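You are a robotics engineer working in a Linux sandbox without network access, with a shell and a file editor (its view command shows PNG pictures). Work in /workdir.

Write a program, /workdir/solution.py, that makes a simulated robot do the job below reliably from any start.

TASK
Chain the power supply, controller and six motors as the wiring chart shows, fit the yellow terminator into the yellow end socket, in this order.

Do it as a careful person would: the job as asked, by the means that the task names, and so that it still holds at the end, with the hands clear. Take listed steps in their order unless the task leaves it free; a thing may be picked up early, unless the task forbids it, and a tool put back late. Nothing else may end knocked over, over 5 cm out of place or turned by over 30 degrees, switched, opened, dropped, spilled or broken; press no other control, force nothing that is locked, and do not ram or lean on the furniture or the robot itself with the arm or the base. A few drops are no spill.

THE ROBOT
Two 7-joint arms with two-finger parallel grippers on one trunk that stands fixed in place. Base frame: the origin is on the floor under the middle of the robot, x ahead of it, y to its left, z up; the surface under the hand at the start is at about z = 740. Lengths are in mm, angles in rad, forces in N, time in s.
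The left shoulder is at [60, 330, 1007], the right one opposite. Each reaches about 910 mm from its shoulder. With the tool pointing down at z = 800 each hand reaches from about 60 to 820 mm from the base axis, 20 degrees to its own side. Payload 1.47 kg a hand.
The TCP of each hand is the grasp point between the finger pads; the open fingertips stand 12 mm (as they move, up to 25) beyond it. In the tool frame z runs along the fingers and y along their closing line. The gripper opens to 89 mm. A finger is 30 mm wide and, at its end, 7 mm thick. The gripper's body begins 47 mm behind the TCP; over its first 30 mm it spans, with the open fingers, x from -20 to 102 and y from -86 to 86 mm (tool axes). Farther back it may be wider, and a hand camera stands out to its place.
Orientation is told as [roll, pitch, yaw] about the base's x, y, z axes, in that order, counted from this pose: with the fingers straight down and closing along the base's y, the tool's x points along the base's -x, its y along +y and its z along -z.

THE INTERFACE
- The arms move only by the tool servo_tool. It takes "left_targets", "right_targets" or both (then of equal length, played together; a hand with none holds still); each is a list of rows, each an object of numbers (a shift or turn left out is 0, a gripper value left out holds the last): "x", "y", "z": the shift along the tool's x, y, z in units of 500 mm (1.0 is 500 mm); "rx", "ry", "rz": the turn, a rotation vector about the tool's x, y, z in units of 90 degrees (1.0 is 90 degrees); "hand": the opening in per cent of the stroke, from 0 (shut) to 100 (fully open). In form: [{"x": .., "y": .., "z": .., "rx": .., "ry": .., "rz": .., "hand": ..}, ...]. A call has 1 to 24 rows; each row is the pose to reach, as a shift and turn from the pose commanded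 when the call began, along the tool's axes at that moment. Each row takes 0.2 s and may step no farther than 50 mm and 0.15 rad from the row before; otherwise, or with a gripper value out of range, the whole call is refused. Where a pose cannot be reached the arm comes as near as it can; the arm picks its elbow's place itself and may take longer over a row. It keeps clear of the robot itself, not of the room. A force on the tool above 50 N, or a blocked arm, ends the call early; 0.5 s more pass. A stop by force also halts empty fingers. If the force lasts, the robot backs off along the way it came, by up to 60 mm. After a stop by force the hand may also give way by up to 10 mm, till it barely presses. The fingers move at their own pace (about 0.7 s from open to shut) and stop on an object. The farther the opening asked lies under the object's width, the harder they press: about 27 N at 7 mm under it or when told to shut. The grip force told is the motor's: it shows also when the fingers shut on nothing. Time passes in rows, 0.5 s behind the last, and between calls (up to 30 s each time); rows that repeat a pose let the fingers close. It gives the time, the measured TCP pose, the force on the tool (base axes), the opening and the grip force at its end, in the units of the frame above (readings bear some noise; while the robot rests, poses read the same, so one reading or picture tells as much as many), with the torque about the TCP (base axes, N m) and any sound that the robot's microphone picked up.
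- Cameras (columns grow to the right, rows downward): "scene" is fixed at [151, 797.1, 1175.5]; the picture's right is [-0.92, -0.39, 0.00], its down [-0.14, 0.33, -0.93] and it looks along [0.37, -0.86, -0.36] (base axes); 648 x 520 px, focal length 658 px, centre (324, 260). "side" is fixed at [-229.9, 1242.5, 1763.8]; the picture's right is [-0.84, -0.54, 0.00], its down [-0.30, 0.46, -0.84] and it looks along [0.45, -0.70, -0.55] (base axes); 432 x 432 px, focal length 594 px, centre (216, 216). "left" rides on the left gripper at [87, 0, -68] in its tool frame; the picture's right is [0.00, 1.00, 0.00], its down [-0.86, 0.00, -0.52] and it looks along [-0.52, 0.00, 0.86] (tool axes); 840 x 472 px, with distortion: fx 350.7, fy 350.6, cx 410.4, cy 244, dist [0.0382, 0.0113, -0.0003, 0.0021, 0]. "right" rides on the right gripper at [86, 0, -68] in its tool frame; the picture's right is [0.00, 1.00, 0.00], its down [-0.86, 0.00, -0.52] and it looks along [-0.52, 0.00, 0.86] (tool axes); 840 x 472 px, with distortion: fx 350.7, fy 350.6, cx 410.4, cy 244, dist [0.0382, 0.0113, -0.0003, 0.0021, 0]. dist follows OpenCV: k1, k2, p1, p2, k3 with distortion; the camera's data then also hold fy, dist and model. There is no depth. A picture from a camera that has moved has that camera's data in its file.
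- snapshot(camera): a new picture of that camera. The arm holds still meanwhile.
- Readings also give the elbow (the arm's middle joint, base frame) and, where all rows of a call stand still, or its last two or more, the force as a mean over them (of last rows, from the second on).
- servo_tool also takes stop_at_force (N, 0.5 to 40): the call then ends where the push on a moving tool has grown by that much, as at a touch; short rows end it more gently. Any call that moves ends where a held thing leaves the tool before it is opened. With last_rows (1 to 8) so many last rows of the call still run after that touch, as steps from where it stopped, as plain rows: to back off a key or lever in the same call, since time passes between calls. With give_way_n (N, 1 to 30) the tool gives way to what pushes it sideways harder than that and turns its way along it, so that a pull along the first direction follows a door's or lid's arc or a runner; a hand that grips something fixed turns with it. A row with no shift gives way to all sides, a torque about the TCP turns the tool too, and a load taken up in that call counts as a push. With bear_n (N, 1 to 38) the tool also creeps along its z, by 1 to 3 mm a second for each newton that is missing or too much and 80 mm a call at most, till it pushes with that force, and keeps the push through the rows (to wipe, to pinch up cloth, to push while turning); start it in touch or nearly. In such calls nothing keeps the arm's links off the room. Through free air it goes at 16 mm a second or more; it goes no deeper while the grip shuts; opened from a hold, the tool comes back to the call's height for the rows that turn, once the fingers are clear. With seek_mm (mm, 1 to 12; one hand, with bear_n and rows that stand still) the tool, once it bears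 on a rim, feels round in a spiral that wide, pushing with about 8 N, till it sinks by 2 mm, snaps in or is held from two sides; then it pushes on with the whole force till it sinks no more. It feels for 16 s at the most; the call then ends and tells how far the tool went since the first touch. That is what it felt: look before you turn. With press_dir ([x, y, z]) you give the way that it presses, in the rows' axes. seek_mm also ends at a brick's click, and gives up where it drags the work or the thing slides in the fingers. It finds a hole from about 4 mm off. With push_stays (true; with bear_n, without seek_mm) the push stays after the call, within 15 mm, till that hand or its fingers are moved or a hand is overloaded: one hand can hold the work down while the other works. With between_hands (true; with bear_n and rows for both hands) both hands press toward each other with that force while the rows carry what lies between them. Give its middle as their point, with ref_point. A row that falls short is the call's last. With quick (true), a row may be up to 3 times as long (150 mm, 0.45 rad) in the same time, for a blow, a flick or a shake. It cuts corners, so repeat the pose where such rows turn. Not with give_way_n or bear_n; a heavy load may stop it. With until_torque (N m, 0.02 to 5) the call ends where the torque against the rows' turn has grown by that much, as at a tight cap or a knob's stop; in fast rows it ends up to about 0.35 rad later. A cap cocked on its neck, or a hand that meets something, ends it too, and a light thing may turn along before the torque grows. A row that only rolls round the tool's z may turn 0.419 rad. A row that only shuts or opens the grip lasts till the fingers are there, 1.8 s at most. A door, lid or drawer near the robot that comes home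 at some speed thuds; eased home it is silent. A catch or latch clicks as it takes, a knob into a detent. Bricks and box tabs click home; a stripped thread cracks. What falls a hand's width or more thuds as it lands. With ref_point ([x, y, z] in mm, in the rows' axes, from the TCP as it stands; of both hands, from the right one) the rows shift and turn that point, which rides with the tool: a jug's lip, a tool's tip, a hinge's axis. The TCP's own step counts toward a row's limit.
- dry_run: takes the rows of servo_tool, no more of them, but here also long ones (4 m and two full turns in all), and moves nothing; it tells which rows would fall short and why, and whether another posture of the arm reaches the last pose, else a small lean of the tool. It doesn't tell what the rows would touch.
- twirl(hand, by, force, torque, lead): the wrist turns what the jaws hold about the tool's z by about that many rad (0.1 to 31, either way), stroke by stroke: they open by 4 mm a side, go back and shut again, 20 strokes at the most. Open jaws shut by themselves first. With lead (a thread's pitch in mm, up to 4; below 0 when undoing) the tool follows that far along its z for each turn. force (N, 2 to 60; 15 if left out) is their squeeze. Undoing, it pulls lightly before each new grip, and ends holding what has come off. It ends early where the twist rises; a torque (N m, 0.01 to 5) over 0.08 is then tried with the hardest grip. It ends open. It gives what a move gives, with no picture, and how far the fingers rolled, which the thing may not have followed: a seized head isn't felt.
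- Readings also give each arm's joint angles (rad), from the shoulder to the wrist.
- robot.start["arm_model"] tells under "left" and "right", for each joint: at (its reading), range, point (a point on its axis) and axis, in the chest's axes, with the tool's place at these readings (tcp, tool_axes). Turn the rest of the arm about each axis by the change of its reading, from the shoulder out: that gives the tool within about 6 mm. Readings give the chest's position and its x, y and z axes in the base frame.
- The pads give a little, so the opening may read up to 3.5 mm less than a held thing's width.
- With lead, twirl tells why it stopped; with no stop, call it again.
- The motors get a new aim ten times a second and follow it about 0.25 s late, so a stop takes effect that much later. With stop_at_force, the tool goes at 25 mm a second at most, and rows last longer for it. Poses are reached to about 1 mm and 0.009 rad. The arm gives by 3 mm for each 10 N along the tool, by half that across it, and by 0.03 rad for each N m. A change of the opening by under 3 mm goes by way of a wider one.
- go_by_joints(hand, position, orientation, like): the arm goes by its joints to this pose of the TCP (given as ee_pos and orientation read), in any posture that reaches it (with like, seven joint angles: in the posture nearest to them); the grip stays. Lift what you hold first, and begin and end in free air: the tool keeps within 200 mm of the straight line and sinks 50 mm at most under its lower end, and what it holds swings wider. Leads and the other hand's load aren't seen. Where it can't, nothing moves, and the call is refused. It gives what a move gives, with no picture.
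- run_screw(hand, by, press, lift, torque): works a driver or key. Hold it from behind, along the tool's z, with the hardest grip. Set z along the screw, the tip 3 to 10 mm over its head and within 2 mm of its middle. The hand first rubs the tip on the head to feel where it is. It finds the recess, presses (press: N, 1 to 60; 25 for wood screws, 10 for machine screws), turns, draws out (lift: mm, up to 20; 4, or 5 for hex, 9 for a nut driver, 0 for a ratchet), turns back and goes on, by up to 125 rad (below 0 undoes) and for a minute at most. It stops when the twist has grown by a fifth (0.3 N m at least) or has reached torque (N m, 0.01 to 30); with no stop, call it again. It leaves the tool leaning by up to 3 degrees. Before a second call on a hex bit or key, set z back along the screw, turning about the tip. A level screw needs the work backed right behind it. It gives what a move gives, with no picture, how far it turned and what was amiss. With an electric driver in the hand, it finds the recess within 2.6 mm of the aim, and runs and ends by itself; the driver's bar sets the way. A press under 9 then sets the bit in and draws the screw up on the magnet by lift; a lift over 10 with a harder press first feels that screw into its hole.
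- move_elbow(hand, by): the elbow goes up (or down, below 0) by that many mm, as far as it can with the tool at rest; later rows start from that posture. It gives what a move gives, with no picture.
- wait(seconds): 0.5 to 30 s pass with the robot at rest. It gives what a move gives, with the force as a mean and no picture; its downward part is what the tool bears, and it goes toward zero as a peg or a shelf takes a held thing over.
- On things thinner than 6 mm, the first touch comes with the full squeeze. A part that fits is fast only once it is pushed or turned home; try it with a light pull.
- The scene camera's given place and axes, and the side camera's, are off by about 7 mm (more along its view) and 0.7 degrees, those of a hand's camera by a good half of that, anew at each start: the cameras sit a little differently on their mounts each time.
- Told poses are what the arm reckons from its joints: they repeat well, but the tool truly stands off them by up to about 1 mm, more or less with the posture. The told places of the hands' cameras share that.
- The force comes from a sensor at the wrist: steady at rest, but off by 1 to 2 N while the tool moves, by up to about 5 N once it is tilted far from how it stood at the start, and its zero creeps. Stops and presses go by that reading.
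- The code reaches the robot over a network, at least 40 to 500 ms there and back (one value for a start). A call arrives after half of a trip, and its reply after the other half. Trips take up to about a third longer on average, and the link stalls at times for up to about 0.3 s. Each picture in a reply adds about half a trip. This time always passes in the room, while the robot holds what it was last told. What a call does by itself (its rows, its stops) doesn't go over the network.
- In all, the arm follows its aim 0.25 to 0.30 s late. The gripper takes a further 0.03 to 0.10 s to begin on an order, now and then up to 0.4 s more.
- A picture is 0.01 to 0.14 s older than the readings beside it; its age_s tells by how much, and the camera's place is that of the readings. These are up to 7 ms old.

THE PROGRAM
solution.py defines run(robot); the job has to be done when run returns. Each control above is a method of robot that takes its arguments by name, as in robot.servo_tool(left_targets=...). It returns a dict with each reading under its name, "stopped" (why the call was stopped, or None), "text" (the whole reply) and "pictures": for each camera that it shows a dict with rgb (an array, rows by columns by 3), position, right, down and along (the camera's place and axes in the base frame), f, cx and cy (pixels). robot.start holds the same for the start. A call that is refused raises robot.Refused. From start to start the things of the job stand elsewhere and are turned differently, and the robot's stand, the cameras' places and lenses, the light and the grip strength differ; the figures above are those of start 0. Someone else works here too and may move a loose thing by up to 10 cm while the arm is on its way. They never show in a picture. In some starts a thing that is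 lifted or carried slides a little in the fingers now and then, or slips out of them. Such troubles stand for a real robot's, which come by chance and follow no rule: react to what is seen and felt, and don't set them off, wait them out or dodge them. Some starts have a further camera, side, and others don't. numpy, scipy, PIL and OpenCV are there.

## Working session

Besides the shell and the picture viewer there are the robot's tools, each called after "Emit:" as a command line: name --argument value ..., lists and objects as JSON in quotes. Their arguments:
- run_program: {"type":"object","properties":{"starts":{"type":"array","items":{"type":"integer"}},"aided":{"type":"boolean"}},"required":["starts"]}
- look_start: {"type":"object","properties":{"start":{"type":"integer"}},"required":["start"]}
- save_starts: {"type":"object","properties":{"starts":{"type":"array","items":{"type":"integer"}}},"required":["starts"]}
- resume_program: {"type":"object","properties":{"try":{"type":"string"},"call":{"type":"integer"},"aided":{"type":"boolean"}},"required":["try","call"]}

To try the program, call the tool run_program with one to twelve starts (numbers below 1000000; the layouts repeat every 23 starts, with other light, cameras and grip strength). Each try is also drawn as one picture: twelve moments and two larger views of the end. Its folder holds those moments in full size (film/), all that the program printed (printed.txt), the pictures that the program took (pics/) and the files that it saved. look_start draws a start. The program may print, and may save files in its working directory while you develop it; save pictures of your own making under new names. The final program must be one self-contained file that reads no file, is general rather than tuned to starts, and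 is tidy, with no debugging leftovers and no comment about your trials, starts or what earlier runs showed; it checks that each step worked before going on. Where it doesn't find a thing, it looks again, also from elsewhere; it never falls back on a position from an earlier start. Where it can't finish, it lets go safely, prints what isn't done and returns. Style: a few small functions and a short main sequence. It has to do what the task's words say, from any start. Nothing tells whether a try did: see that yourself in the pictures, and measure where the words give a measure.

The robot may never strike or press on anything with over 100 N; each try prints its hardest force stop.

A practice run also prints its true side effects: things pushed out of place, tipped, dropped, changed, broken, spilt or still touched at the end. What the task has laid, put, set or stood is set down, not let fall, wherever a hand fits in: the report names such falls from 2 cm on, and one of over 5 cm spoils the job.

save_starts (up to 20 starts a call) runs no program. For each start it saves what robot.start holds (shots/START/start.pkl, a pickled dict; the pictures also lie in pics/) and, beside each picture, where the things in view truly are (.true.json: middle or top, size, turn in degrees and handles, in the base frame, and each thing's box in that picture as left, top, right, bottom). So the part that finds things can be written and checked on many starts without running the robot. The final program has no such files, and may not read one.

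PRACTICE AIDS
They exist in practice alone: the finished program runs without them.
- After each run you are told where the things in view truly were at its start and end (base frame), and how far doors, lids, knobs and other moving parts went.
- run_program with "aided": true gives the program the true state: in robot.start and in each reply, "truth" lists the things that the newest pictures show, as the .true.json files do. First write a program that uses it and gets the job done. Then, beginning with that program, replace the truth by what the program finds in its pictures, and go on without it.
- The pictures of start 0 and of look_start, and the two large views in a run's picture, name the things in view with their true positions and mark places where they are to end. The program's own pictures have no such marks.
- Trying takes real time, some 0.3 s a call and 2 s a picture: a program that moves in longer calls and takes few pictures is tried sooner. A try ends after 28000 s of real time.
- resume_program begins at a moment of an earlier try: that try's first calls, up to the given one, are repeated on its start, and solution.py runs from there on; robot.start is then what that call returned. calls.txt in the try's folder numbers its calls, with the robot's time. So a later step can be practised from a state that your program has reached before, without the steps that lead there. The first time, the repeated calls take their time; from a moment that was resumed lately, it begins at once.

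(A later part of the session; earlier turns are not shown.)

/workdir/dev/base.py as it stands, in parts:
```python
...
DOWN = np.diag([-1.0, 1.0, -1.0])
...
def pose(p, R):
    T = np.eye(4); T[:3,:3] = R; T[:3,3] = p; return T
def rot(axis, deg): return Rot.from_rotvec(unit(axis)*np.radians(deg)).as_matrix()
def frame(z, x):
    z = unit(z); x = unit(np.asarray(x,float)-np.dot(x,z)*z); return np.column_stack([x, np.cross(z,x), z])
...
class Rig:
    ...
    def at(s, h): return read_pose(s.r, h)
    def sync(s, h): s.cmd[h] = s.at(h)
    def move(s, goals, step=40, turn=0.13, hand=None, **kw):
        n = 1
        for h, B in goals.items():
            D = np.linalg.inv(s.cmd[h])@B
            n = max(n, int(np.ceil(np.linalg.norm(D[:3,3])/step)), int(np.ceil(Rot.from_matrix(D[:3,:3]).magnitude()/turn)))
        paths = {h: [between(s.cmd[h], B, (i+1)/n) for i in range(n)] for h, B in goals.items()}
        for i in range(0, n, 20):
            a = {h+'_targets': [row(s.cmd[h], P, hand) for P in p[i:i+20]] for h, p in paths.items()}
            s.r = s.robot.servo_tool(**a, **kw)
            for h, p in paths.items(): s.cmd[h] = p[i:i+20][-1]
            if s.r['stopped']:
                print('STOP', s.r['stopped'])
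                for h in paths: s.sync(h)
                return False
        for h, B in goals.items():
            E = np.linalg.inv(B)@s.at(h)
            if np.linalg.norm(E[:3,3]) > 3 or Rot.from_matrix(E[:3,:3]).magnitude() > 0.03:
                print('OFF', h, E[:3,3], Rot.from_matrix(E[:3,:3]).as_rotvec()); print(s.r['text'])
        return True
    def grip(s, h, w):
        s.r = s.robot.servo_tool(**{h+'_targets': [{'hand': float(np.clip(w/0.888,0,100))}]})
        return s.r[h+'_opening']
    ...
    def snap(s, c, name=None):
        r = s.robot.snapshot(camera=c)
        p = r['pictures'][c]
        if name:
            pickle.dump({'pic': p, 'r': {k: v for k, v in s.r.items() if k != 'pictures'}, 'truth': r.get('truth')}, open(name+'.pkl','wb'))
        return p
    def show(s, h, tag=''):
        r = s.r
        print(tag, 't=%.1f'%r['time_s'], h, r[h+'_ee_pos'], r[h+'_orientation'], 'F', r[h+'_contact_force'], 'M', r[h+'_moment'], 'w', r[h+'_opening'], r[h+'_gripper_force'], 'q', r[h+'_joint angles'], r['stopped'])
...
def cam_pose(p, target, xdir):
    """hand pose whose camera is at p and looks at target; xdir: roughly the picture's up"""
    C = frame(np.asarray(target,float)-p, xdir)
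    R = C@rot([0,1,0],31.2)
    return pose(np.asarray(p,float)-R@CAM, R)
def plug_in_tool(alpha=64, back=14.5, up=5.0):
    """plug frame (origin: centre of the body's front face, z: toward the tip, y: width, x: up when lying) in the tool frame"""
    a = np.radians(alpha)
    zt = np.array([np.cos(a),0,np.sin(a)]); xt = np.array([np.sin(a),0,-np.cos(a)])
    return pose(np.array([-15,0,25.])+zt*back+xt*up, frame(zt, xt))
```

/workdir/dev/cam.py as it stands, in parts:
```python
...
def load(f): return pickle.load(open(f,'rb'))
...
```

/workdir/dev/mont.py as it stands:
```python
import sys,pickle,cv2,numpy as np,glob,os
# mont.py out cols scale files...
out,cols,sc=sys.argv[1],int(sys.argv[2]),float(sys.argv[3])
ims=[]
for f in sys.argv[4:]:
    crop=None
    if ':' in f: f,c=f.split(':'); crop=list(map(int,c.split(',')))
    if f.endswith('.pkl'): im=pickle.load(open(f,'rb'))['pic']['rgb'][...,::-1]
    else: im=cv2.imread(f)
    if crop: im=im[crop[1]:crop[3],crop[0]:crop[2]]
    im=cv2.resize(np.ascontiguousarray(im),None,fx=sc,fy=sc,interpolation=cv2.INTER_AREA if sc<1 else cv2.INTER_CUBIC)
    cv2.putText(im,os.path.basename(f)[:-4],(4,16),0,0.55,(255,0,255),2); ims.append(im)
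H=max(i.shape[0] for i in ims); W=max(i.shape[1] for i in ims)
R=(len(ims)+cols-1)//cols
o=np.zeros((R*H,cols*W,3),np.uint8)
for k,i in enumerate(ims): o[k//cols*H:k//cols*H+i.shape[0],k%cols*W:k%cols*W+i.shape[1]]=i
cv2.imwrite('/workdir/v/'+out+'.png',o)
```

Emit:
resume_program --try "004_start0" --call 29

```text
start 0: the program ran to its end; ended at 141 s after 53 calls; force stops 0; side effects: bus lead2 b is still touched; picture: runs/005_start0/film.png
truly, at the start (base frame, mm): red lead middle [529.0, 323.0, 743.0]; red plug middle [417.0, 313.0, 746.0], turned -85.0 degrees; red plug middle [641.0, 333.0, 746.0], turned -85.0 degrees; blue lead middle [383.0, 193.0, 743.0]; blue plug middle [286.0, 248.0, 746.0], turned -120.0 degrees; blue plug middle [478.0, 134.0, 746.0], turned -124.0 degrees; blue lead middle [526.0, 259.0, 743.0]; blue plug middle [419.0, 225.0, 746.0], turned -73.0 degrees; blue plug middle [632.0, 291.0, 746.0], turned -73.0 degrees; blue lead middle [477.0, 160.0, 743.0]; blue plug middle [369.0, 179.0, 746.0], turned -110.0 degrees; blue plug middle [588.0, 164.0, 746.0], turned -82.0 degrees; blue lead middle [520.0, -308.0, 743.0]; blue plug middle [411.0, -285.0, 746.0], turned -100.0 degrees; blue plug middle [630.0, -329.0, 746.0], turned -97.0 degrees; blue lead middle [531.0, -311.0, 744.0]
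truly, at the end (base frame, mm): red lead middle [529.0, 323.0, 743.0]; red plug middle [417.0, 313.0, 746.0], turned -85.0 degrees; red plug middle [641.0, 333.0, 746.0], turned -85.0 degrees; blue lead middle [383.0, 194.0, 743.0]; blue plug middle [286.0, 248.0, 746.0], turned -120.0 degrees; blue plug middle [478.0, 135.0, 746.0], turned -125.0 degrees; blue lead middle [400.0, 119.0, 827.0]; blue plug middle [396.0, 174.0, 759.0], turned 166.0 degrees; blue plug middle [398.0, 47.0, 807.0], turned 180.0 degrees; blue lead middle [477.0, 162.0, 743.0]; blue plug middle [369.0, 183.0, 746.0], turned -106.0 degrees; blue plug middle [588.0, 164.0, 746.0], turned -82.0 degrees; blue lead middle [520.0, -308.0, 743.0]; blue plug middle [411.0, -285.0, 746.0], turned -100.0 degrees; blue plug middle [630.0, -329.0, 746.0], turned -97.0 degrees; blue lead middle [531.0, -311.0, 744.0]
the first touch: [0.7, -1.2, -6.2]', 'heard: snap', 'stopped in row 4 (left hand): it sank and bears again, or is held from two sides; the commanded pose is now the measured one']
>>   pull [(-1.1, -1.0, [])]
>> (0, 2.5) [0.7  2.14 9.61] -> [-0.5  -1.76 -2.09] [0.3, 0.1, 2.2] ['heard: snap'] 6.8s stopped in row 4 (left hand): it sank and bears again, or is held from two sides; the commanded pose is now the measured one
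>>    ['the left tool went since the first touch: [-1.1, -3.5, -6.9]', 'heard: snap', 'stopped in row 4 (left hand): it sank and bears again, or is held from two sides; the commanded pose is now the measured one']
>>   pull [(-1.4, 0.1, [])]
>> (0, -2.5) [-0.4  -1.56  9.91] -> [ 0.5  -0.66 -1.49] [-0.6, 0.8, 1.7] ['heard: snap'] 7.7s stopped in row 4 (left hand): it sank and bears again, or is held from two sides; the commanded pose is now the measured one
>>    ['the left tool went since the first touch: [0.6, 2.0, -6.7]', 'heard: snap', 'stopped in row 4 (left hand): it sank and bears again, or is held from two sides; the commanded pose is now the measured one']
>>   pull [(-1.5, -1.1, [])]
>> (3, 0) [ 3.   -0.16  9.31] -> [ 1.   -1.56 -1.79] [-0.4, 0.1, 1.6] ['heard: snap'] 8.1s stopped in row 4 (left hand): it sank and bears again, or is held from two sides; the commanded pose is now the measured one
>>    ['the left tool went since the first touch: [-2.2, -1.2, -7.1]', 'heard: snap', 'stopped in row 4 (left hand): it sank and bears again, or is held from two sides; the commanded pose is now the measured one']
>>   pull [(-1.3, 0.3, [])]
>> (-3.5, 0) [-4.    0.14  8.91] -> [-1.5  -0.26 -2.09] [0.7, 0.4, 0.9] ['heard: snap'] 14.3s stopped in row 4 (left hand): it sank and bears again, or is held from two sides; the commanded pose is now the measured one
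>>    ['the left tool went since the first touch: [1.8, -0.2, -7.6]', 'heard: snap', 'stopped in row 4 (left hand): it sank and bears again, or is held from two sides; the commanded pose is now the measured one']
>>   pull [(-1.6, -3.9, [])]
>> (2, 3) [1.5  2.94 9.51] -> [ 0.1  -0.56 -2.49] [-0.6, 0.9, 2.7] ['heard: snap'] 6.8s stopped in row 4 (left hand): it sank and bears again, or is held from two sides; the commanded pose is now the measured one
>>    ['the left tool went since the first touch: [-2.0, -3.2, -7.2]', 'heard: snap', 'stopped in row 4 (left hand): it sank and bears again, or is held from two sides; the commanded pose is now the measured one']
>>   pull [(-1.8, -0.7, [])]
```

```bash
cd /workdir/runs/005_start0; grep ">>" printed.txt | sed 's/; the commanded pose is now the measured one//; s/stopped in row 4 (left hand)://' | cut -c1-220
```

```text
>> (0, 0) [ 0.3   0.24 10.41] -> [-0.3  -0.96 -1.99] [-0.5, 0.5, 2.6] ['heard: snap'] 5.2s  it sank and bears again, or is held from two sides
>>    ['the left tool went since the first touch: [-0.5, -1.3, -6.0]', 'heard: snap', ' it sank and bears again, or is held from two sides']
>>   pull [(-1.5, -0.4, []), (-1.3, -6.6, []), (1.6, -6.7, []), (4.8, 2.0, ['heard: pop']), (8.5, 0.3, []), (11.7, 0.0, [])]
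>> (-0.7, 0.5) [0.3  0.14 9.51] -> [ 0.1  -1.56 -1.99] [0.6, -0.2, 1.2] ['heard: snap'] 3.6s  it sank and bears again, or is held from two sides
>>    ['the left tool went since the first touch: [0.4, -1.0, -5.0]', 'heard: snap', ' it sank and bears again, or is held from two sides']
>>   pull [(-1.3, -0.6, [])]
>> (0, 1.5) [0.1  2.14 9.61] -> [ 0.4  -1.16 -2.09] [0.1, 0.5, 2.0] ['heard: snap'] 4.3s  it sank and bears again, or is held from two sides
>>    ['the left tool went since the first touch: [-0.1, -2.5, -6.8]', 'heard: snap', ' it sank and bears again, or is held from two sides']
>>   pull [(-1.4, -0.1, []), (-1.1, -6.7, []), (1.5, -7.3, []), (6.3, 0.3, ['heard: pop']), (9.2, 0.2, []), (11.5, 0.2, [])]
>> (0, -1.5) [-0.2  -1.16 10.01] -> [ 0.6  -3.56 -1.79] [0.1, 0.5, 0.8] ['heard: snap'] 3.9s  it sank and bears again, or is held from two sides
>>    ['the left tool went since the first touch: [0.3, -1.5, -4.8]', 'heard: snap', ' it sank and bears again, or is held from two sides']
>>   pull [(-0.6, 0.6, [])]
>> (1.5, 0) [ 1.8   0.24 10.31] -> [ 1.3  -2.16 -2.09] [-0.6, 1.0, 1.8] ['heard: snap'] 6.5s  it sank and bears again, or is held from two sides
>>    ['the left tool went since the first touch: [-0.4, -1.8, -6.9]', 'heard: snap', ' it sank and bears again, or is held from two sides']
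>>   pull [(-1.1, -1.2, [])]
>> (-2, 0) [-2.1  -0.36 10.11] -> [-0.3  -2.06 -1.99] [-0.2, 0.1, 2.5] ['heard: snap'] 4.4s  it sank and bears again, or is held from two sides
>>    ['the left tool went since the first touch: [0.7, -1.2, -6.2]', 'heard: snap', ' it sank and bears again, or is held from two sides']
>>   pull [(-1.1, -1.0, [])]
>> (0, 2.5) [0.7  2.14 9.61] -> [-0.5  -1.76 -2.09] [0.3, 0.1, 2.2] ['heard: snap'] 6.8s  it sank and bears again, or is held from two sides
>>    ['the left tool went since the first touch: [-1.1, -3.5, -6.9]', 'heard: snap', ' it sank and bears again, or is held from two sides']
>>   pull [(-1.4, 0.1, [])]
>> (0, -2.5) [-0.4  -1.56  9.91] -> [ 0.5  -0.66 -1.49] [-0.6, 0.8, 1.7] ['heard: snap'] 7.7s  it sank and bears again, or is held from two sides
>>    ['the left tool went since the first touch: [0.6, 2.0, -6.7]', 'heard: snap', ' it sank and bears again, or is held from two sides']
>>   pull [(-1.5, -1.1, [])]
>> (3, 0) [ 3.   -0.16  9.31] -> [ 1.   -1.56 -1.79] [-0.4, 0.1, 1.6] ['heard: snap'] 8.1s  it sank and bears again, or is held from two sides
>>    ['the left tool went since the first touch: [-2.2, -1.2, -7.1]', 'heard: snap', ' it sank and bears again, or is held from two sides']
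>>   pull [(-1.3, 0.3, [])]
>> (-3.5, 0) [-4.    0.14  8.91] -> [-1.5  -0.26 -2.09] [0.7, 0.4, 0.9] ['heard: snap'] 14.3s  it sank and bears again, or is held from two sides
>>    ['the left tool went since the first touch: [1.8, -0.2, -7.6]', 'heard: snap', ' it sank and bears again, or is held from two sides']
>>   pull [(-1.6, -3.9, [])]
>> (2, 3) [1.5  2.94 9.51] -> [ 0.1  -0.56 -2.49] [-0.6, 0.9, 2.7] ['heard: snap'] 6.8s  it sank and bears again, or is held from two sides
>>    ['the left tool went since the first touch: [-2.0, -3.2, -7.2]', 'heard: snap', ' it sank and bears again, or is held from two sides']
>>   pull [(-1.8, -0.7, [])]
```

```bash
cd /workdir/dev; python3 - <<'EOF'
import json,glob,numpy as np
for i in range(23):
    th={}
    for f in glob.glob(f'/workdir/shots/{i}/pics/*.true.json'):
        for t in json.load(open(f))['things']: th[(t['name'],tuple(t['centre']))]=t
    P=np.array([k[1] for k in th if 'plug' in k[0]])
    print(i,len(P),set(k[0] for k in th),P.min(0),P.max(0))
EOF
cat >> base.py <<'EOF'
def up(T, d): return pose(T[:3,3]+np.array(d if np.ndim(d) else [0,0,d]), T[:3,:3])
def heard(g): return [l for l in g.r['text'].split('\n') if l.startswith('heard')]
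def seek(g, h, S):
    d = list(map(float, S[:3,:3].T@np.array([0,0,-1.])))
    g.r = g.robot.servo_tool(**{h+'_targets':[{}]*4}, bear_n=18, press_dir=d, seek_mm=5)
    g.sync(h); print('seek', g.at(h)[:3,3]-S[:3,3], heard(g), g.r['stopped'][20:80])
def sock(x, y, psi, z=785): return pose([x,y,z], frame([0,0,-1], rot([0,0,1],psi)@[0,1,0]))
EOF
cat > e4.py <<'EOF'
def run(robot):
    g = Rig(robot); h='left'
    H = plug_in_tool(); Hi = np.linalg.inv(H)
    S = sock(397,48,180)@Hi
    seek(g,h,S)
    g.grip(h, 26); g.move({h: up(g.cmd[h], [0,-25,50])}); g.move({h: up(g.cmd[h], [0,0,100])})
    g.move({h: pose([420,200,980], rot([0,0,1],100)@DOWN)})
    g.move({h: pose([400,200,950], rot([0,0,1],180)@DOWN)})
    g.move({h: pose([400,200,950], rot([0,0,1],270)@DOWN)})
    g.move({'right': cam_pose([260,-20,900],[400,100,800],[0,0,-1])})
    g.snap('right','a'); p=g.snap(h,'b')
    T = pickle.load(open('b.pkl','rb'))['truth']
    t = [t for t in T if t['name']=='blue plug' and 752<t['centre'][2]<780][0]; print(t)
    tilt = np.radians(t['tilt']); yaw=np.radians(t['yaw'])
    w = np.array([np.cos(yaw),np.sin(yaw),0]); f=np.cross([0,0,1],w); f*=np.sign(f[1])
    el = np.arcsin(abs(np.cos(tilt))); u = f*np.cos(el)-np.array([0,0,np.sin(el)])
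    P = pose(np.array(t['centre'])+u*10.5, frame(u,[0,0,1]))
    H = plug_in_tool(70, 12, 9); Hi = np.linalg.inv(H); G = P@Hi
    g.move({h: up(G,50)}, hand=28); g.snap(h,'c')
    g.move({h: G}, stop_at_force=5); g.show(h); g.snap(h,'d'); g.snap('right','e')
    g.grip(h,0); g.show(h); g.snap(h,'f')
    g.move({h: up(G,[0,-10,60])}); 
    g.move({h: sock(397,130,0,830)@Hi}); g.snap('right','g'); g.show(h)
    g.move({h: sock(340,100,-45,830)@Hi}); g.snap('right','h'); g.show(h)
    g.move({'right': cam_pose([260,-120,900],[400,40,800],[0,0,-1])})
    g.move({h: sock(320,48,-90,830)@Hi}); g.snap('right','i'); g.show(h)
    g.move({'right': cam_pose([260,-300,950],[400,40,800],[0,0,-1])})
    g.move({h: sock(350,0,-140,830)@Hi}); g.snap('scene','j'); g.show(h)
    g.move({h: sock(397,-8,-180,830)@Hi}); g.snap('scene','k'); g.show(h)
    S = sock(397,-8,-180)@Hi
    g.move({h: up(S,10)}); g.snap(h,'l'); seek(g,h,S)
    g.grip(h, 26); g.move({h: up(g.cmd[h], [0,-25,50])}); g.snap(h,'m'); g.move({h: up(g.cmd[h], [0,0,100])}); print(heard(g))
    g.snap('scene','n'); g.snap('right','o')
EOF
cat base.py e4.py > ../solution.py
```

```text
0 10 {'blue plug', 'blue lead', 'red plug', 'red lead'} [ 286. -329.  746.] [641. 333. 746.]
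1 10 {'blue plug', 'blue lead', 'red plug', 'red lead'} [ 228. -341.  746.] [598. 409. 746.]
2 10 {'blue plug', 'blue lead', 'red plug', 'red lead'} [ 281. -221.  746.] [683. 429. 746.]
3 10 {'blue plug', 'blue lead', 'red plug', 'red lead'} [ 353. -182.  746.] [719. 445. 746.]
4 10 {'blue plug', 'blue lead', 'red plug', 'red lead'} [ 287. -292.  746.] [646. 355. 749.]
5 10 {'blue plug', 'blue lead', 'red plug', 'red lead'} [ 468. -332.  746.] [793. 425. 746.]
6 10 {'blue plug', 'blue lead', 'red plug', 'red lead'} [ 389. -210.  746.] [787. 444. 746.]
7 10 {'blue plug', 'blue lead', 'red plug', 'red lead'} [ 348. -267.  746.] [670. 398. 746.]
8 10 {'blue plug', 'blue lead', 'red plug', 'red lead'} [ 333. -218.  746.] [679. 400. 746.]
9 10 {'blue plug', 'blue lead', 'red plug', 'red lead'} [ 296. -278.  746.] [674. 352. 746.]
10 10 {'blue plug', 'blue lead', 'red plug', 'red lead'} [ 328. -196.  746.] [686. 485. 746.]
11 10 {'blue plug', 'blue lead', 'red plug', 'red lead'} [ 341. -321.  746.] [684. 333. 746.]
12 10 {'blue plug', 'blue lead', 'red plug', 'red lead'} [ 272. -192.  746.] [607. 420. 746.]
13 10 {'blue plug', 'blue lead', 'red plug', 'red lead'} [ 375. -236.  746.] [765. 437. 746.]
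14 10 {'blue plug', 'blue lead', 'red plug', 'red lead'} [ 275. -272.  746.] [657. 400. 746.]
15 10 {'blue plug', 'blue lead', 'red plug', 'red lead'} [ 226. -409.  746.] [618. 336. 746.]
16 10 {'blue plug', 'blue lead', 'red plug', 'red lead'} [ 294. -239.  746.] [652. 353. 746.]
17 10 {'blue plug', 'blue lead', 'red plug', 'red lead'} [ 494. -319.  746.] [831. 358. 746.]
18 10 {'blue plug', 'blue lead', 'red plug', 'red lead'} [ 277. -177.  746.] [614. 419. 746.]
19 10 {'blue plug', 'blue lead', 'red plug', 'red lead'} [ 284. -153.  746.] [643. 532. 747.]
20 10 {'blue plug', 'blue lead', 'red plug', 'red lead'} [ 341. -218.  746.] [731. 500. 746.]
21 10 {'blue plug', 'blue lead', 'red plug', 'red lead'} [ 388. -292.  746.] [746. 499. 746.]
22 10 {'blue plug', 'blue lead', 'red plug', 'red lead'} [ 299. -221.  746.] [688. 389. 746.]
```

Emit:
resume_program --try "004_start0" --call 29 --aided true

```text
start 0: the program ran to its end; ended at 90 s after 39 calls; force stops 0; side effects: none; picture: runs/006_start0/film.png
truly, at the start (base frame, mm): red lead middle [529.0, 323.0, 743.0]; red plug middle [417.0, 313.0, 746.0], turned -85.0 degrees; red plug middle [641.0, 333.0, 746.0], turned -85.0 degrees; blue lead middle [383.0, 193.0, 743.0]; blue plug middle [286.0, 248.0, 746.0], turned -120.0 degrees; blue plug middle [478.0, 134.0, 746.0], turned -124.0 degrees; blue lead middle [526.0, 259.0, 743.0]; blue plug middle [419.0, 225.0, 746.0], turned -73.0 degrees; blue plug middle [632.0, 291.0, 746.0], turned -73.0 degrees; blue lead middle [477.0, 160.0, 743.0]; blue plug middle [369.0, 179.0, 746.0], turned -110.0 degrees; blue plug middle [588.0, 164.0, 746.0], turned -82.0 degrees; blue lead middle [520.0, -308.0, 743.0]; blue plug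 middle [411.0, -285.0, 746.0], turned -100.0 degrees; blue plug middle [630.0, -329.0, 746.0], turned -97.0 degrees; blue lead middle [531.0, -311.0, 744.0]
truly, at the end (base frame, mm): red lead middle [529.0, 323.0, 743.0]; red plug middle [417.0, 313.0, 746.0], turned -85.0 degrees; red plug middle [641.0, 333.0, 746.0], turned -85.0 degrees; blue lead middle [383.0, 194.0, 743.0]; blue plug middle [286.0, 248.0, 746.0], turned -120.0 degrees; blue plug middle [478.0, 135.0, 746.0], turned -125.0 degrees; blue lead middle [374.0, -16.0, 823.0]; blue plug middle [396.0, -11.0, 797.0], turned 0.0 degrees; blue plug middle [396.0, 20.0, 788.0], turned 168.0 degrees; blue lead middle [477.0, 162.0, 743.0]; blue plug middle [369.0, 183.0, 746.0], turned -107.0 degrees; blue plug middle [588.0, 164.0, 746.0], turned -82.0 degrees; blue lead middle [520.0, -308.0, 743.0]; blue plug middle [630.0, -329.0, 746.0], turned -97.0 degrees; blue lead middle [531.0, -311.0, 744.0]; blue plug middle [429.0, -355.0, 746.0], turned -69.0 degrees
4] M [-0.07, 0.02, 0.03] w 16.5 27.5 q [0.363, -0.108, 0.112, 2.498, 0.447, 0.911, 0.953] None
 t=66.1 left [333.4, 48.7, 860.0] [0.004, -0.346, 3.138] F [-0.3, 0.2, -0.4] M [0.01, -0.01, 0.03] w 16.5 26.5 q [0.468, 0.098, 0.22, 2.236, 0.223, 1.091, 0.557] None
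OFF right [-14.43   5.08  19.18] [0.02 0.   0.04]
time_s: 67.9
left_ee_pos: [333.9, 48.9, 860.0]
left_orientation: [0.004, -0.347, 3.138]
left_contact_force: [0.1, 0.2, -0.2]
left_moment: [-0.02, 0.02, 0.03]
left_opening: 16.5
left_gripper_force: 26.6
left_joint angles: [0.466, 0.098, 0.22, 2.236, 0.223, 1.091, 0.555]
left_elbow: [125.9, 284.1, 1294.1]
right_ee_pos: [306.1, -174.7, 940.5]
right_orientation: [0.004, -0.635, 1.136]
right_contact_force: [1.2, 0.2, -0.3]
right_moment: [0.0, 0.14, 0.08]
right_opening: 88.8
right_gripper_force: 0.1
right_joint angles: [1.403, -2.023, -1.119, 2.969, -1.25, 1.459, -3.065]
right_elbow: [61.1, -607.8, 900.1]
right hand out of reach, approached as far as the arm can: row 5 (row 5: joint 2, 7 at its end (1 is at the shoulder); short by 24.0 mm and 0.052 rad)
right joints allow a turn about the tool's z of: [6.283, 0.0]
chest position: [-0.0, 0.0, 1006.9]
chest axes: [[1.0, 0.0001, 0.0], [-0.0001, 1.0, 0.0], [0.0, 0.0, 1.0]]
OFF left [-0.77 -2.71  1.73] [ 0. -0. -0.]
time_s: 69.9
left_ee_pos: [360.0, -7.7, 859.0]
left_orientation: [-0.005, -0.353, 2.272]
left_contact_force: [1.0, 3.2, -1.5]
left_moment: [0.01, -0.01, 0.07]
left_opening: 16.5
left_gripper_force: 26.6
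left_joint angles: [0.614, 0.353, 0.264, 1.888, -0.098, 1.267, 0.052]
left_elbow: [174.0, 232.9, 1264.0]
right_ee_pos: [306.5, -175.2, 940.6]
right_orientation: [0.003, -0.632, 1.135]
right_contact_force: [1.2, 0.4, -0.3]
right_moment: [-0.01, 0.12, 0.08]
right_opening: 88.8
right_gripper_force: 0.0
right_joint angles: [1.407, -2.018, -1.114, 2.967, -1.25, 1.459, -3.061]
right_elbow: [61.8, -608.0, 901.0]
left joints allow a turn about the tool's z of: [3.665, -3.142]
chest position: [0.1, 0.0, 1006.9]
chest axes: [[1.0, 0.0, -0.0001], [0.0, 1.0, -0.0001], [0.0001, 0.0001, 1.0]]
 t=69.9 left [360.0, -7.7, 859.0] [-0.005, -0.353, 2.272] F [1.0, 3.2, -1.5] M [0.01, -0.01, 0.07] w 16.5 26.6 q [0.614, 0.353, 0.264, 1.888, -0.098, 1.267, 0.052] None
 t=71.8 left [396.9, -21.1, 860.1] [0.002, -0.349, 1.567] F [0.0, 0.3, 0.4] M [-0.07, 0.01, 0.0] w 16.5 26.8 q [0.616, 0.403, 0.325, 1.827, -0.349, 1.241, -0.475] None
seek [-2.5  -7.45 -1.26] [] ft hand): it sank and bears again, or is held from two sides
[]
```

```bash
cd /workdir/runs/006_start0; grep -E " t=|^seek|heard|STOP|^\{" printed.txt | sed 's/ q \[.*\]//' | cut -c1-220; python3 /workdir/dev/mont.py m 3 0.7 [a-o].pkl
```

```text
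seek [ 0.1  -2.06 -2.09] ['heard: snap'] ft hand): it sank and bears again, or is held from two sides
{'name': 'blue plug', 'centre': [396.0, 172.0, 759.0], 'size': [16.0, 12.0, 37.0], 'yaw': 176.0, 'tilt': 11, 'foot_top_z': [739.0, 779.0]}
 t=57.4 left [397.0, 182.3, 780.4] [-0.002, -0.157, -1.639] F [0.0, 0.0, 0.0] M [0.02, -0.01, 0.01] w 28.0 0.0 None
 t=58.7 left [396.8, 182.4, 780.6] [0.0, -0.157, -1.639] F [-0.2, 0.0, 0.1] M [0.02, -0.02, 0.01] w 16.5 26.7 None
 t=60.8 left [396.7, 144.5, 860.4] [0.005, -0.351, -1.569] F [-0.2, 0.3, -0.3] M [-0.03, -0.02, 0.02] w 16.5 26.6 None
 t=62.9 left [350.1, 110.8, 860.2] [0.005, -0.353, -2.359] F [0.1, 0.5, -0.4] M [-0.07, 0.02, 0.03] w 16.5 27.5 None
 t=66.1 left [333.4, 48.7, 860.0] [0.004, -0.346, 3.138] F [-0.3, 0.2, -0.4] M [0.01, -0.01, 0.03] w 16.5 26.5 None
 t=69.9 left [360.0, -7.7, 859.0] [-0.005, -0.353, 2.272] F [1.0, 3.2, -1.5] M [0.01, -0.01, 0.07] w 16.5 26.6 None
 t=71.8 left [396.9, -21.1, 860.1] [0.002, -0.349, 1.567] F [0.0, 0.3, 0.4] M [-0.07, 0.01, 0.0] w 16.5 26.8 None
seek [-2.5  -7.45 -1.26] [] ft hand): it sank and bears again, or is held from two sides
```

View /workdir/v/m.png

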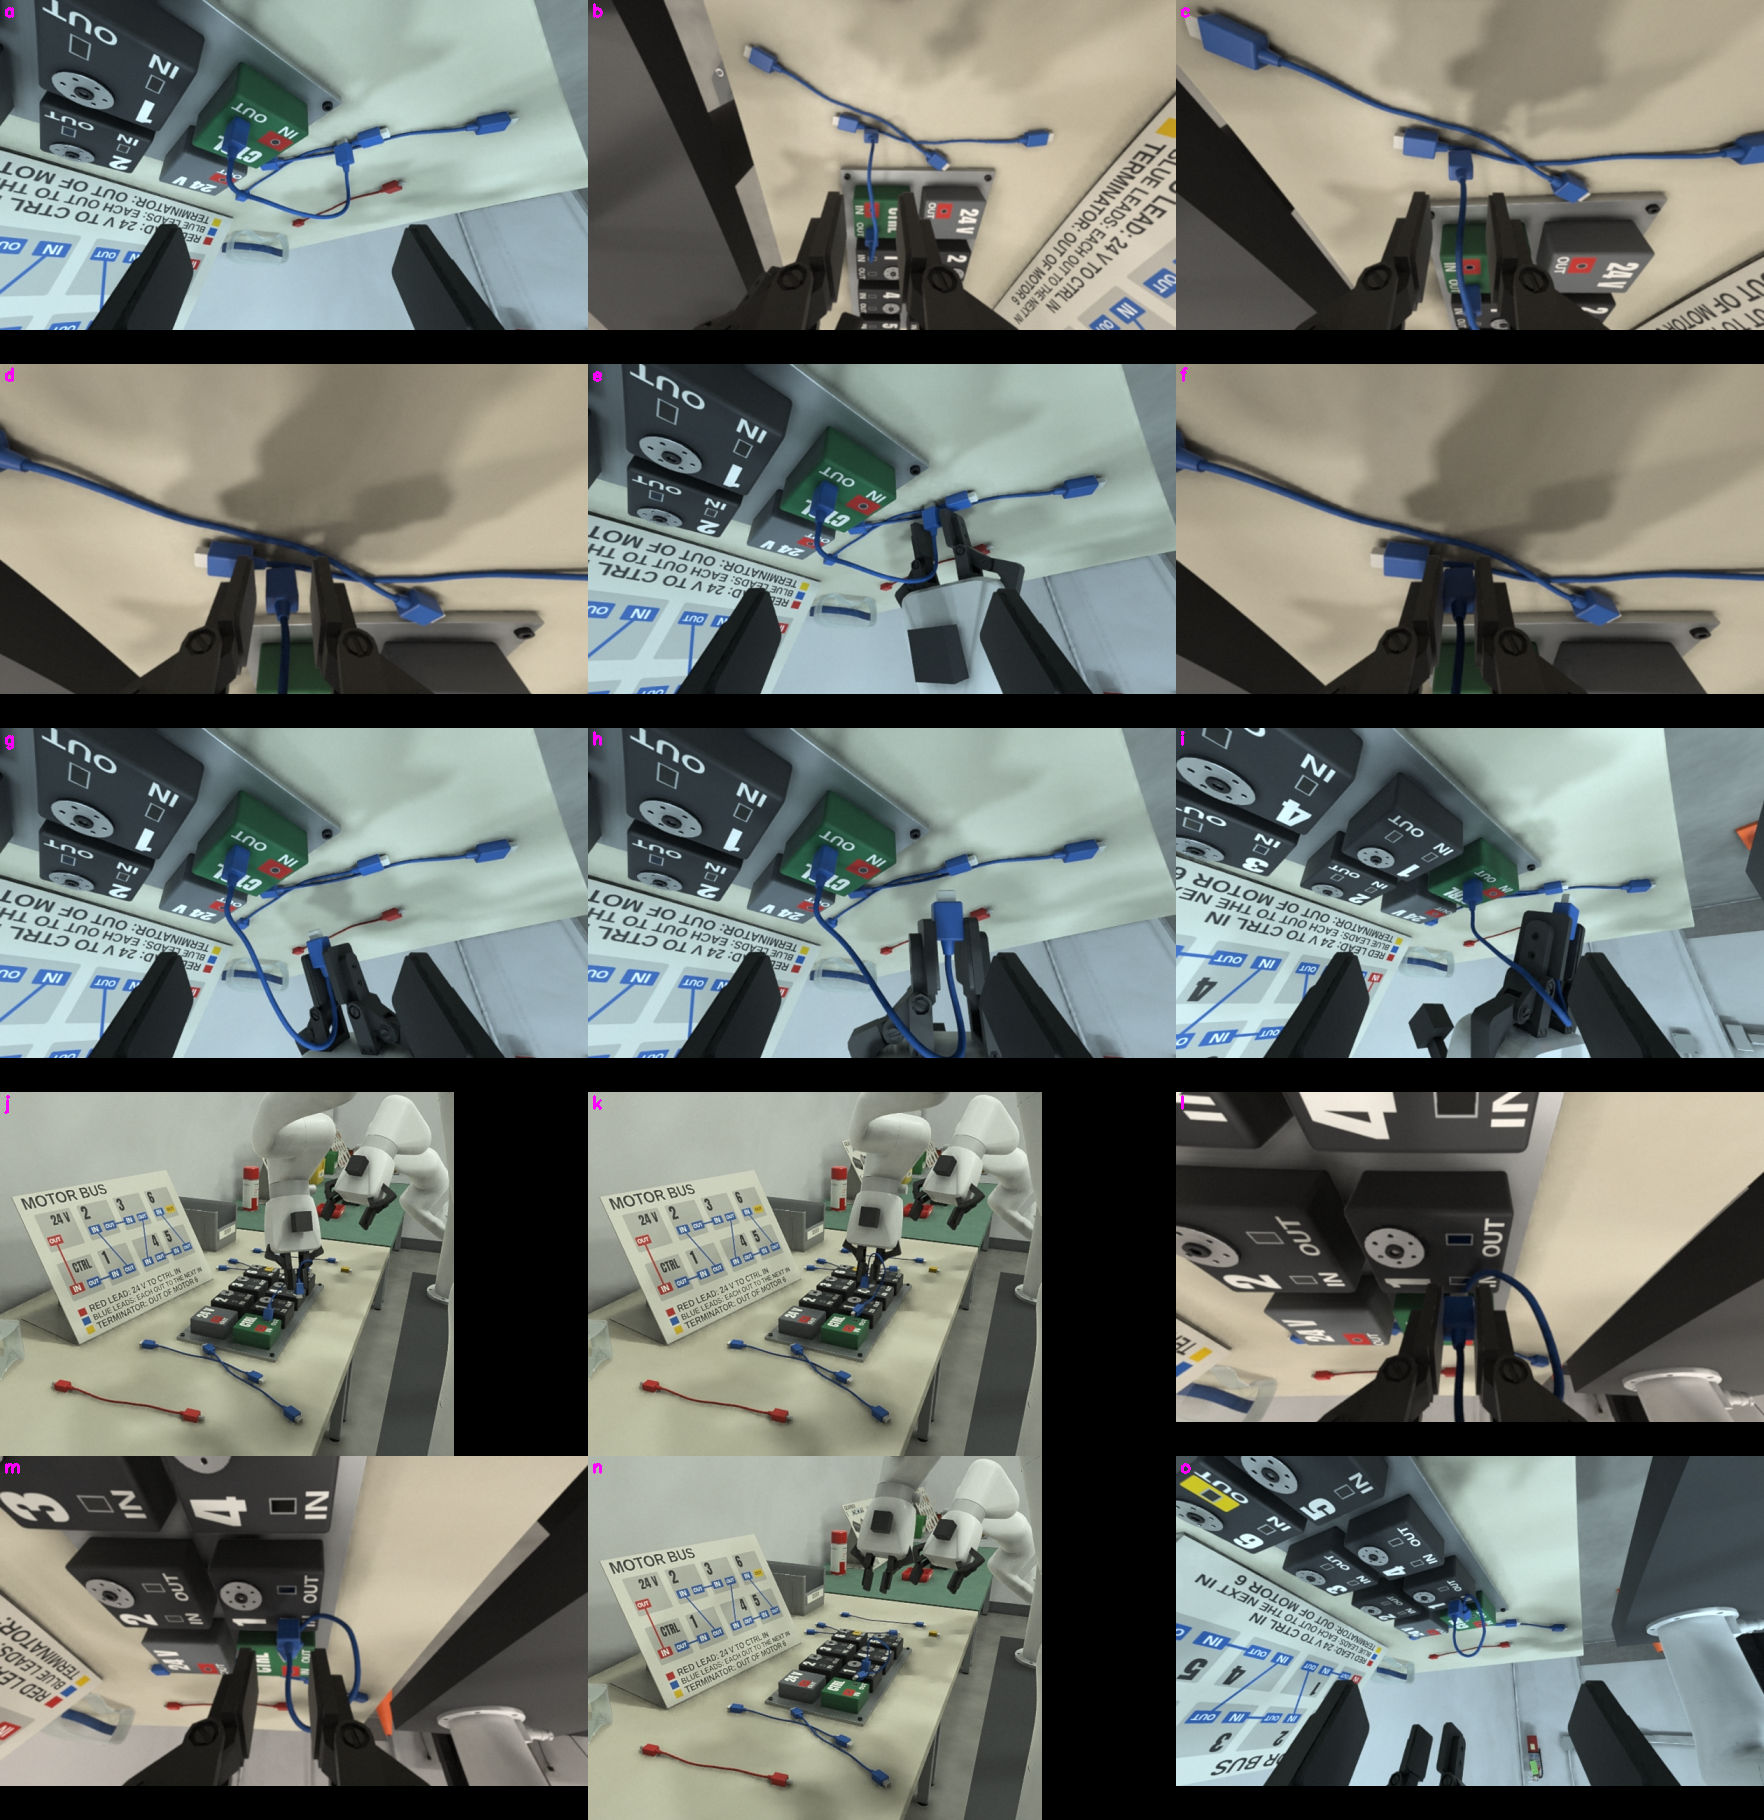

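```bash
cd /workdir/dev; python3 - <<'EOF'
s=open('base.py').read()
s=s.replace("""                print('OFF', h, E[:3,3], Rot.from_matrix(E[:3,:3]).as_rotvec()); print(s.r['text'])""","""                print('OFF', h, E[:3,3], Rot.from_matrix(E[:3,:3]).as_rotvec(), [l for l in s.r['text'].split('\\n') if 'reach' in l])""")
s=s.replace("""            if s.r['stopped']:
                print('STOP', s.r['stopped'])""","""            if heard(s): print(heard(s))
            if s.r['stopped']:
                print('STOP', s.r['stopped'][:90])""")
open('base.py','w').write(s)
EOF
cat > e5.py <<'EOF'
def run(robot):
    g = Rig(robot); h='left'
    H = plug_in_tool(); Hi = np.linalg.inv(H)
    def look(name):
        g.snap('scene',name)
        T = pickle.load(open(name+'.pkl','rb'))['truth']
        t = T[7]; a = T[8]; d=np.array(t['centre'])-a['centre']
        print(name, 'held', a['centre'], 'loose', t['centre'], 'yaw', t['yaw'], 'tilt', t['tilt'], 'foot', t['foot_top_z'][0], 'r %.0f phi %.0f'%(np.hypot(*d[:2]), np.degrees(np.arctan2(-d[0],d[1]))))
    def at(x,y,z,psi=180): g.move({h: sock(x,y,psi,z)@Hi}, step=25)
    g.move({'right': pose([400,-450,1050], DOWN)})
    look('hang')
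    for name, S, L, z in (('a',(397,-42),(300,-42),740), ('b',(397,-42),(480,-25),785), ('c',(487,-132),(410,-115),785), ('d',(487,-42),(575,-42),740), ('e',(397,-42),(320,-90),740)):
        at(L[0], L[1]-45, 960); look(name+'0')
        at(L[0], L[1]-45, z+125); look(name+'1')
        at((L[0]+S[0])/2, (L[1]-45+S[1])/2, (z+125+815)/2+5); look(name+'2')
        at(S[0], S[1], 815); look(name+'3')
        at(S[0], S[1], 795); look(name+'4')
        robot.wait(seconds=3); look(name+'5')
        at(S[0], S[1], 960)
EOF
cat base.py e5.py > ../solution.py
```

```text
(no output)
```

Emit:
resume_program --try "004_start0" --call 24 --aided true

```text
start 0: the program ran to its end; ended at 90 s after 67 calls; force stops 1, the hardest at 50 N; side effects: bus lead2 b is still touched; picture: runs/007_start0/film.png
truly, at the start (base frame, mm): red lead middle [529.0, 323.0, 743.0]; red plug middle [417.0, 313.0, 746.0], turned -85.0 degrees; red plug middle [641.0, 333.0, 746.0], turned -85.0 degrees; blue lead middle [383.0, 193.0, 743.0]; blue plug middle [286.0, 248.0, 746.0], turned -120.0 degrees; blue plug middle [478.0, 134.0, 746.0], turned -124.0 degrees; blue lead middle [526.0, 259.0, 743.0]; blue plug middle [419.0, 225.0, 746.0], turned -73.0 degrees; blue plug middle [632.0, 291.0, 746.0], turned -73.0 degrees; blue lead middle [477.0, 160.0, 743.0]; blue plug middle [369.0, 179.0, 746.0], turned -110.0 degrees; blue plug middle [588.0, 164.0, 746.0], turned -82.0 degrees; blue lead middle [520.0, -308.0, 743.0]; blue plug middle [411.0, -285.0, 746.0], turned -100.0 degrees; blue plug middle [630.0, -329.0, 746.0], turned -97.0 degrees; blue lead middle [531.0, -311.0, 744.0]
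truly, at the end (base frame, mm): red lead middle [529.0, 323.0, 743.0]; red plug middle [417.0, 313.0, 746.0], turned -85.0 degrees; red plug middle [641.0, 333.0, 746.0], turned -85.0 degrees; blue lead middle [383.0, 193.0, 743.0]; blue plug middle [286.0, 248.0, 746.0], turned -120.0 degrees; blue plug middle [478.0, 134.0, 746.0], turned -124.0 degrees; blue lead middle [390.0, -5.0, 945.0]; blue plug middle [376.0, 6.0, 841.0], turned 180.0 degrees; blue plug middle [397.0, -48.0, 978.0], turned 180.0 degrees; blue lead middle [477.0, 160.0, 743.0]; blue plug middle [369.0, 179.0, 746.0], turned -110.0 degrees; blue plug middle [588.0, 164.0, 746.0], turned -82.0 degrees; blue lead middle [520.0, -308.0, 743.0]; blue plug middle [411.0, -285.0, 746.0], turned -100.0 degrees; blue plug middle [630.0, -329.0, 746.0], turned -97.0 degrees; blue lead middle [531.0, -311.0, 744.0]
08.0 r 26 phi -97
OFF left [-33.69   4.6   15.2 ] [-0. -0. -0.] []
c1 held [405.0, -123.0, 918.0] loose [415.0, -87.0, 799.0] yaw 180.0 tilt 34 foot 779.0 r 37 phi -16
OFF left [-32.63   5.    16.91] [-0. -0. -0.] []
c2 held [443.0, -109.0, 873.0] loose [417.0, -79.0, 792.0] yaw -179.0 tilt 64 foot 779.0 r 40 phi 41
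OFF left [-32.7    4.6   15.17] [-0. -0. -0.] []
c3 held [482.0, -97.0, 823.0] loose [420.0, -78.0, 788.0] yaw 154.0 tilt 94 foot 780.0 r 65 phi 73
OFF left [-32.71   4.9   16.28] [-0. -0. -0.] []
c4 held [482.0, -96.0, 802.0] loose [421.0, -78.0, 789.0] yaw 154.0 tilt 97 foot 780.0 r 64 phi 74
c5 held [482.0, -96.0, 802.0] loose [421.0, -78.0, 789.0] yaw 154.0 tilt 97 foot 780.0 r 64 phi 74
OFF left [-13.11   5.8   59.68] [-0.  0. -0.] ['left hand out of reach, approached as far as the arm can: row 6 (row 6: the arm is stretched; short by 24.0 mm and 0.0 rad)']
OFF left [21.45 84.2  43.16] [-0.  0. -0.] ['left hand out of reach, approached as far as the arm can: row 1 (row 1: the arm is stretched; short by 13.0 mm and 0.0 rad)']
d0 held [491.0, -88.0, 919.0] loose [436.0, -74.0, 798.0] yaw 163.0 tilt 41 foot 778.0 r 57 phi 76
OFF left [21.4  84.3  43.29] [-0.  0. -0.] []
d1 held [491.0, -88.0, 824.0] loose [471.0, -71.0, 765.0] yaw 180.0 tilt 32 foot 746.0 r 26 phi 50
OFF left [20.96 84.6  43.29] [-0.  0. -0.] []
d2 held [446.0, -65.0, 804.0] loose [471.0, -70.0, 765.0] yaw 176.0 tilt 31 foot 746.0 r 25 phi -101
OFF left [22.57 73.3  20.59] [ 0.04  0.03 -0.01] []
d3 held [415.0, -57.0, 795.0] loose [472.0, -70.0, 765.0] yaw 172.0 tilt 30 foot 746.0 r 58 phi -103
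STOP stopped in row 1 (left hand): the force on the tool passed its limit at 50 N (the readings
d4 held [412.0, -57.0, 796.0] loose [472.0, -70.0, 765.0] yaw 172.0 tilt 30 foot 746.0 r 61 phi -102
d5 held [412.0, -57.0, 796.0] loose [472.0, -70.0, 765.0] yaw 172.0 tilt 30 foot 746.0 r 61 phi -102
e0 held [319.0, -141.0, 978.0] loose [339.0, -98.0, 839.0] yaw 175.0 tilt 5 foot 820.0 r 47 phi -25
e1 held [320.0, -141.0, 883.0] loose [320.0, -104.0, 758.0] yaw 176.0 tilt 19 foot 739.0 r 37 phi -0
e2 held [359.0, -95.0, 864.0] loose [326.0, -96.0, 754.0] yaw 167.0 tilt 51 foot 736.0 r 33 phi 92
e3 held [397.0, -47.0, 833.0] loose [338.0, -82.0, 750.0] yaw 146.0 tilt 74 foot 738.0 r 69 phi 121
e4 held [397.0, -48.0, 813.0] loose [338.0, -80.0, 747.0] yaw 151.0 tilt 85 foot 739.0 r 67 phi 118
e5 held [397.0, -48.0, 813.0] loose [338.0, -80.0, 747.0] yaw 152.0 tilt 85 foot 739.0 r 67 phi 118
```

```bash
cd /workdir/runs/007_start0; cat printed.txt | cut -c1-200; python3 /workdir/dev/mont.py m 4 1.4 $(for a in a b c d e; do for k in 1 2 3 5; do echo $a$k.pkl:200,130,520,400; done; done)
```

```text
hang held [397.0, 47.0, 995.0] loose [397.0, 82.0, 854.0] yaw 177.0 tilt 4 foot 835.0 r 35 phi -0
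a0 held [300.0, -87.0, 970.0] loose [286.0, -62.0, 828.0] yaw -179.0 tilt 9 foot 809.0 r 29 phi 29
a1 held [300.0, -87.0, 875.0] loose [309.0, -32.0, 758.0] yaw 175.0 tilt 25 foot 738.0 r 56 phi -9
a2 held [348.0, -66.0, 853.0] loose [313.0, -25.0, 754.0] yaw 175.0 tilt 51 foot 736.0 r 54 phi 40
a3 held [397.0, -43.0, 822.0] loose [319.0, -23.0, 751.0] yaw 139.0 tilt 86 foot 740.0 r 81 phi 76
a4 held [397.0, -42.0, 802.0] loose [314.0, -27.0, 748.0] yaw 140.0 tilt 90 foot 740.0 r 84 phi 80
a5 held [397.0, -42.0, 802.0] loose [298.0, -28.0, 748.0] yaw 165.0 tilt 90 foot 740.0 r 100 phi 82
b0 held [480.0, -71.0, 967.0] loose [495.0, -43.0, 825.0] yaw 173.0 tilt 8 foot 806.0 r 32 phi -28
b1 held [480.0, -70.0, 917.0] loose [484.0, -22.0, 799.0] yaw 175.0 tilt 30 foot 780.0 r 48 phi -5
b2 held [439.0, -56.0, 875.0] loose [478.0, -15.0, 795.0] yaw 179.0 tilt 62 foot 779.0 r 57 phi -44
b3 held [397.0, -42.0, 823.0] loose [475.0, -15.0, 790.0] yaw -19.0 tilt 90 foot 782.0 r 83 phi -71
b4 held [397.0, -43.0, 803.0] loose [481.0, -14.0, 791.0] yaw -56.0 tilt 95 foot 781.0 r 89 phi -71
b5 held [397.0, -43.0, 803.0] loose [483.0, -13.0, 791.0] yaw -54.0 tilt 95 foot 781.0 r 91 phi -71
OFF left [-32.41   4.2   16.91] [-0. -0. -0.] ['left hand out of reach, approached as far as the arm can: row 4 (row 4: the arm is stretched; short by 13.0 mm and 0.0 rad)']
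c0 held [406.0, -124.0, 966.0] loose [432.0, -127.0, 829.0] yaw 172.0 tilt 25 foot 808.0 r 26 phi -97
OFF left [-33.69   4.6   15.2 ] [-0. -0. -0.] []
c1 held [405.0, -123.0, 918.0] loose [415.0, -87.0, 799.0] yaw 180.0 tilt 34 foot 779.0 r 37 phi -16
OFF left [-32.63   5.    16.91] [-0. -0. -0.] []
c2 held [443.0, -109.0, 873.0] loose [417.0, -79.0, 792.0] yaw -179.0 tilt 64 foot 779.0 r 40 phi 41
OFF left [-32.7    4.6   15.17] [-0. -0. -0.] []
c3 held [482.0, -97.0, 823.0] loose [420.0, -78.0, 788.0] yaw 154.0 tilt 94 foot 780.0 r 65 phi 73
OFF left [-32.71   4.9   16.28] [-0. -0. -0.] []
c4 held [482.0, -96.0, 802.0] loose [421.0, -78.0, 789.0] yaw 154.0 tilt 97 foot 780.0 r 64 phi 74
c5 held [482.0, -96.0, 802.0] loose [421.0, -78.0, 789.0] yaw 154.0 tilt 97 foot 780.0 r 64 phi 74
OFF left [-13.11   5.8   59.68] [-0.  0. -0.] ['left hand out of reach, approached as far as the arm can: row 6 (row 6: the arm is stretched; short by 24.0 mm and 0.0 rad)']
OFF left [21.45 84.2  43.16] [-0.  0. -0.] ['left hand out of reach, approached as far as the arm can: row 1 (row 1: the arm is stretched; short by 13.0 mm and 0.0 rad)']
d0 held [491.0, -88.0, 919.0] loose [436.0, -74.0, 798.0] yaw 163.0 tilt 41 foot 778.0 r 57 phi 76
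OFF left [21.4  84.3  43.29] [-0.  0. -0.] []
d1 held [491.0, -88.0, 824.0] loose [471.0, -71.0, 765.0] yaw 180.0 tilt 32 foot 746.0 r 26 phi 50
OFF left [20.96 84.6  43.29] [-0.  0. -0.] []
d2 held [446.0, -65.0, 804.0] loose [471.0, -70.0, 765.0] yaw 176.0 tilt 31 foot 746.0 r 25 phi -101
OFF left [22.57 73.3  20.59] [ 0.04  0.03 -0.01] []
d3 held [415.0, -57.0, 795.0] loose [472.0, -70.0, 765.0] yaw 172.0 tilt 30 foot 746.0 r 58 phi -103
STOP stopped in row 1 (left hand): the force on the tool passed its limit at 50 N (the readings
d4 held [412.0, -57.0, 796.0] loose [472.0, -70.0, 765.0] yaw 172.0 tilt 30 foot 746.0 r 61 phi -102
d5 held [412.0, -57.0, 796.0] loose [472.0, -70.0, 765.0] yaw 172.0 tilt 30 foot 746.0 r 61 phi -102
e0 held [319.0, -141.0, 978.0] loose [339.0, -98.0, 839.0] yaw 175.0 tilt 5 foot 820.0 r 47 phi -25
e1 held [320.0, -141.0, 883.0] loose [320.0, -104.0, 758.0] yaw 176.0 tilt 19 foot 739.0 r 37 phi -0
e2 held [359.0, -95.0, 864.0] loose [326.0, -96.0, 754.0] yaw 167.0 tilt 51 foot 736.0 r 33 phi 92
e3 held [397.0, -47.0, 833.0] loose [338.0, -82.0, 750.0] yaw 146.0 tilt 74 foot 738.0 r 69 phi 121
e4 held [397.0, -48.0, 813.0] loose [338.0, -80.0, 747.0] yaw 151.0 tilt 85 foot 739.0 r 67 phi 118
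e5 held [397.0, -48.0, 813.0] loose [338.0, -80.0, 747.0] yaw 152.0 tilt 85 foot 739.0 r 67 phi 118
```

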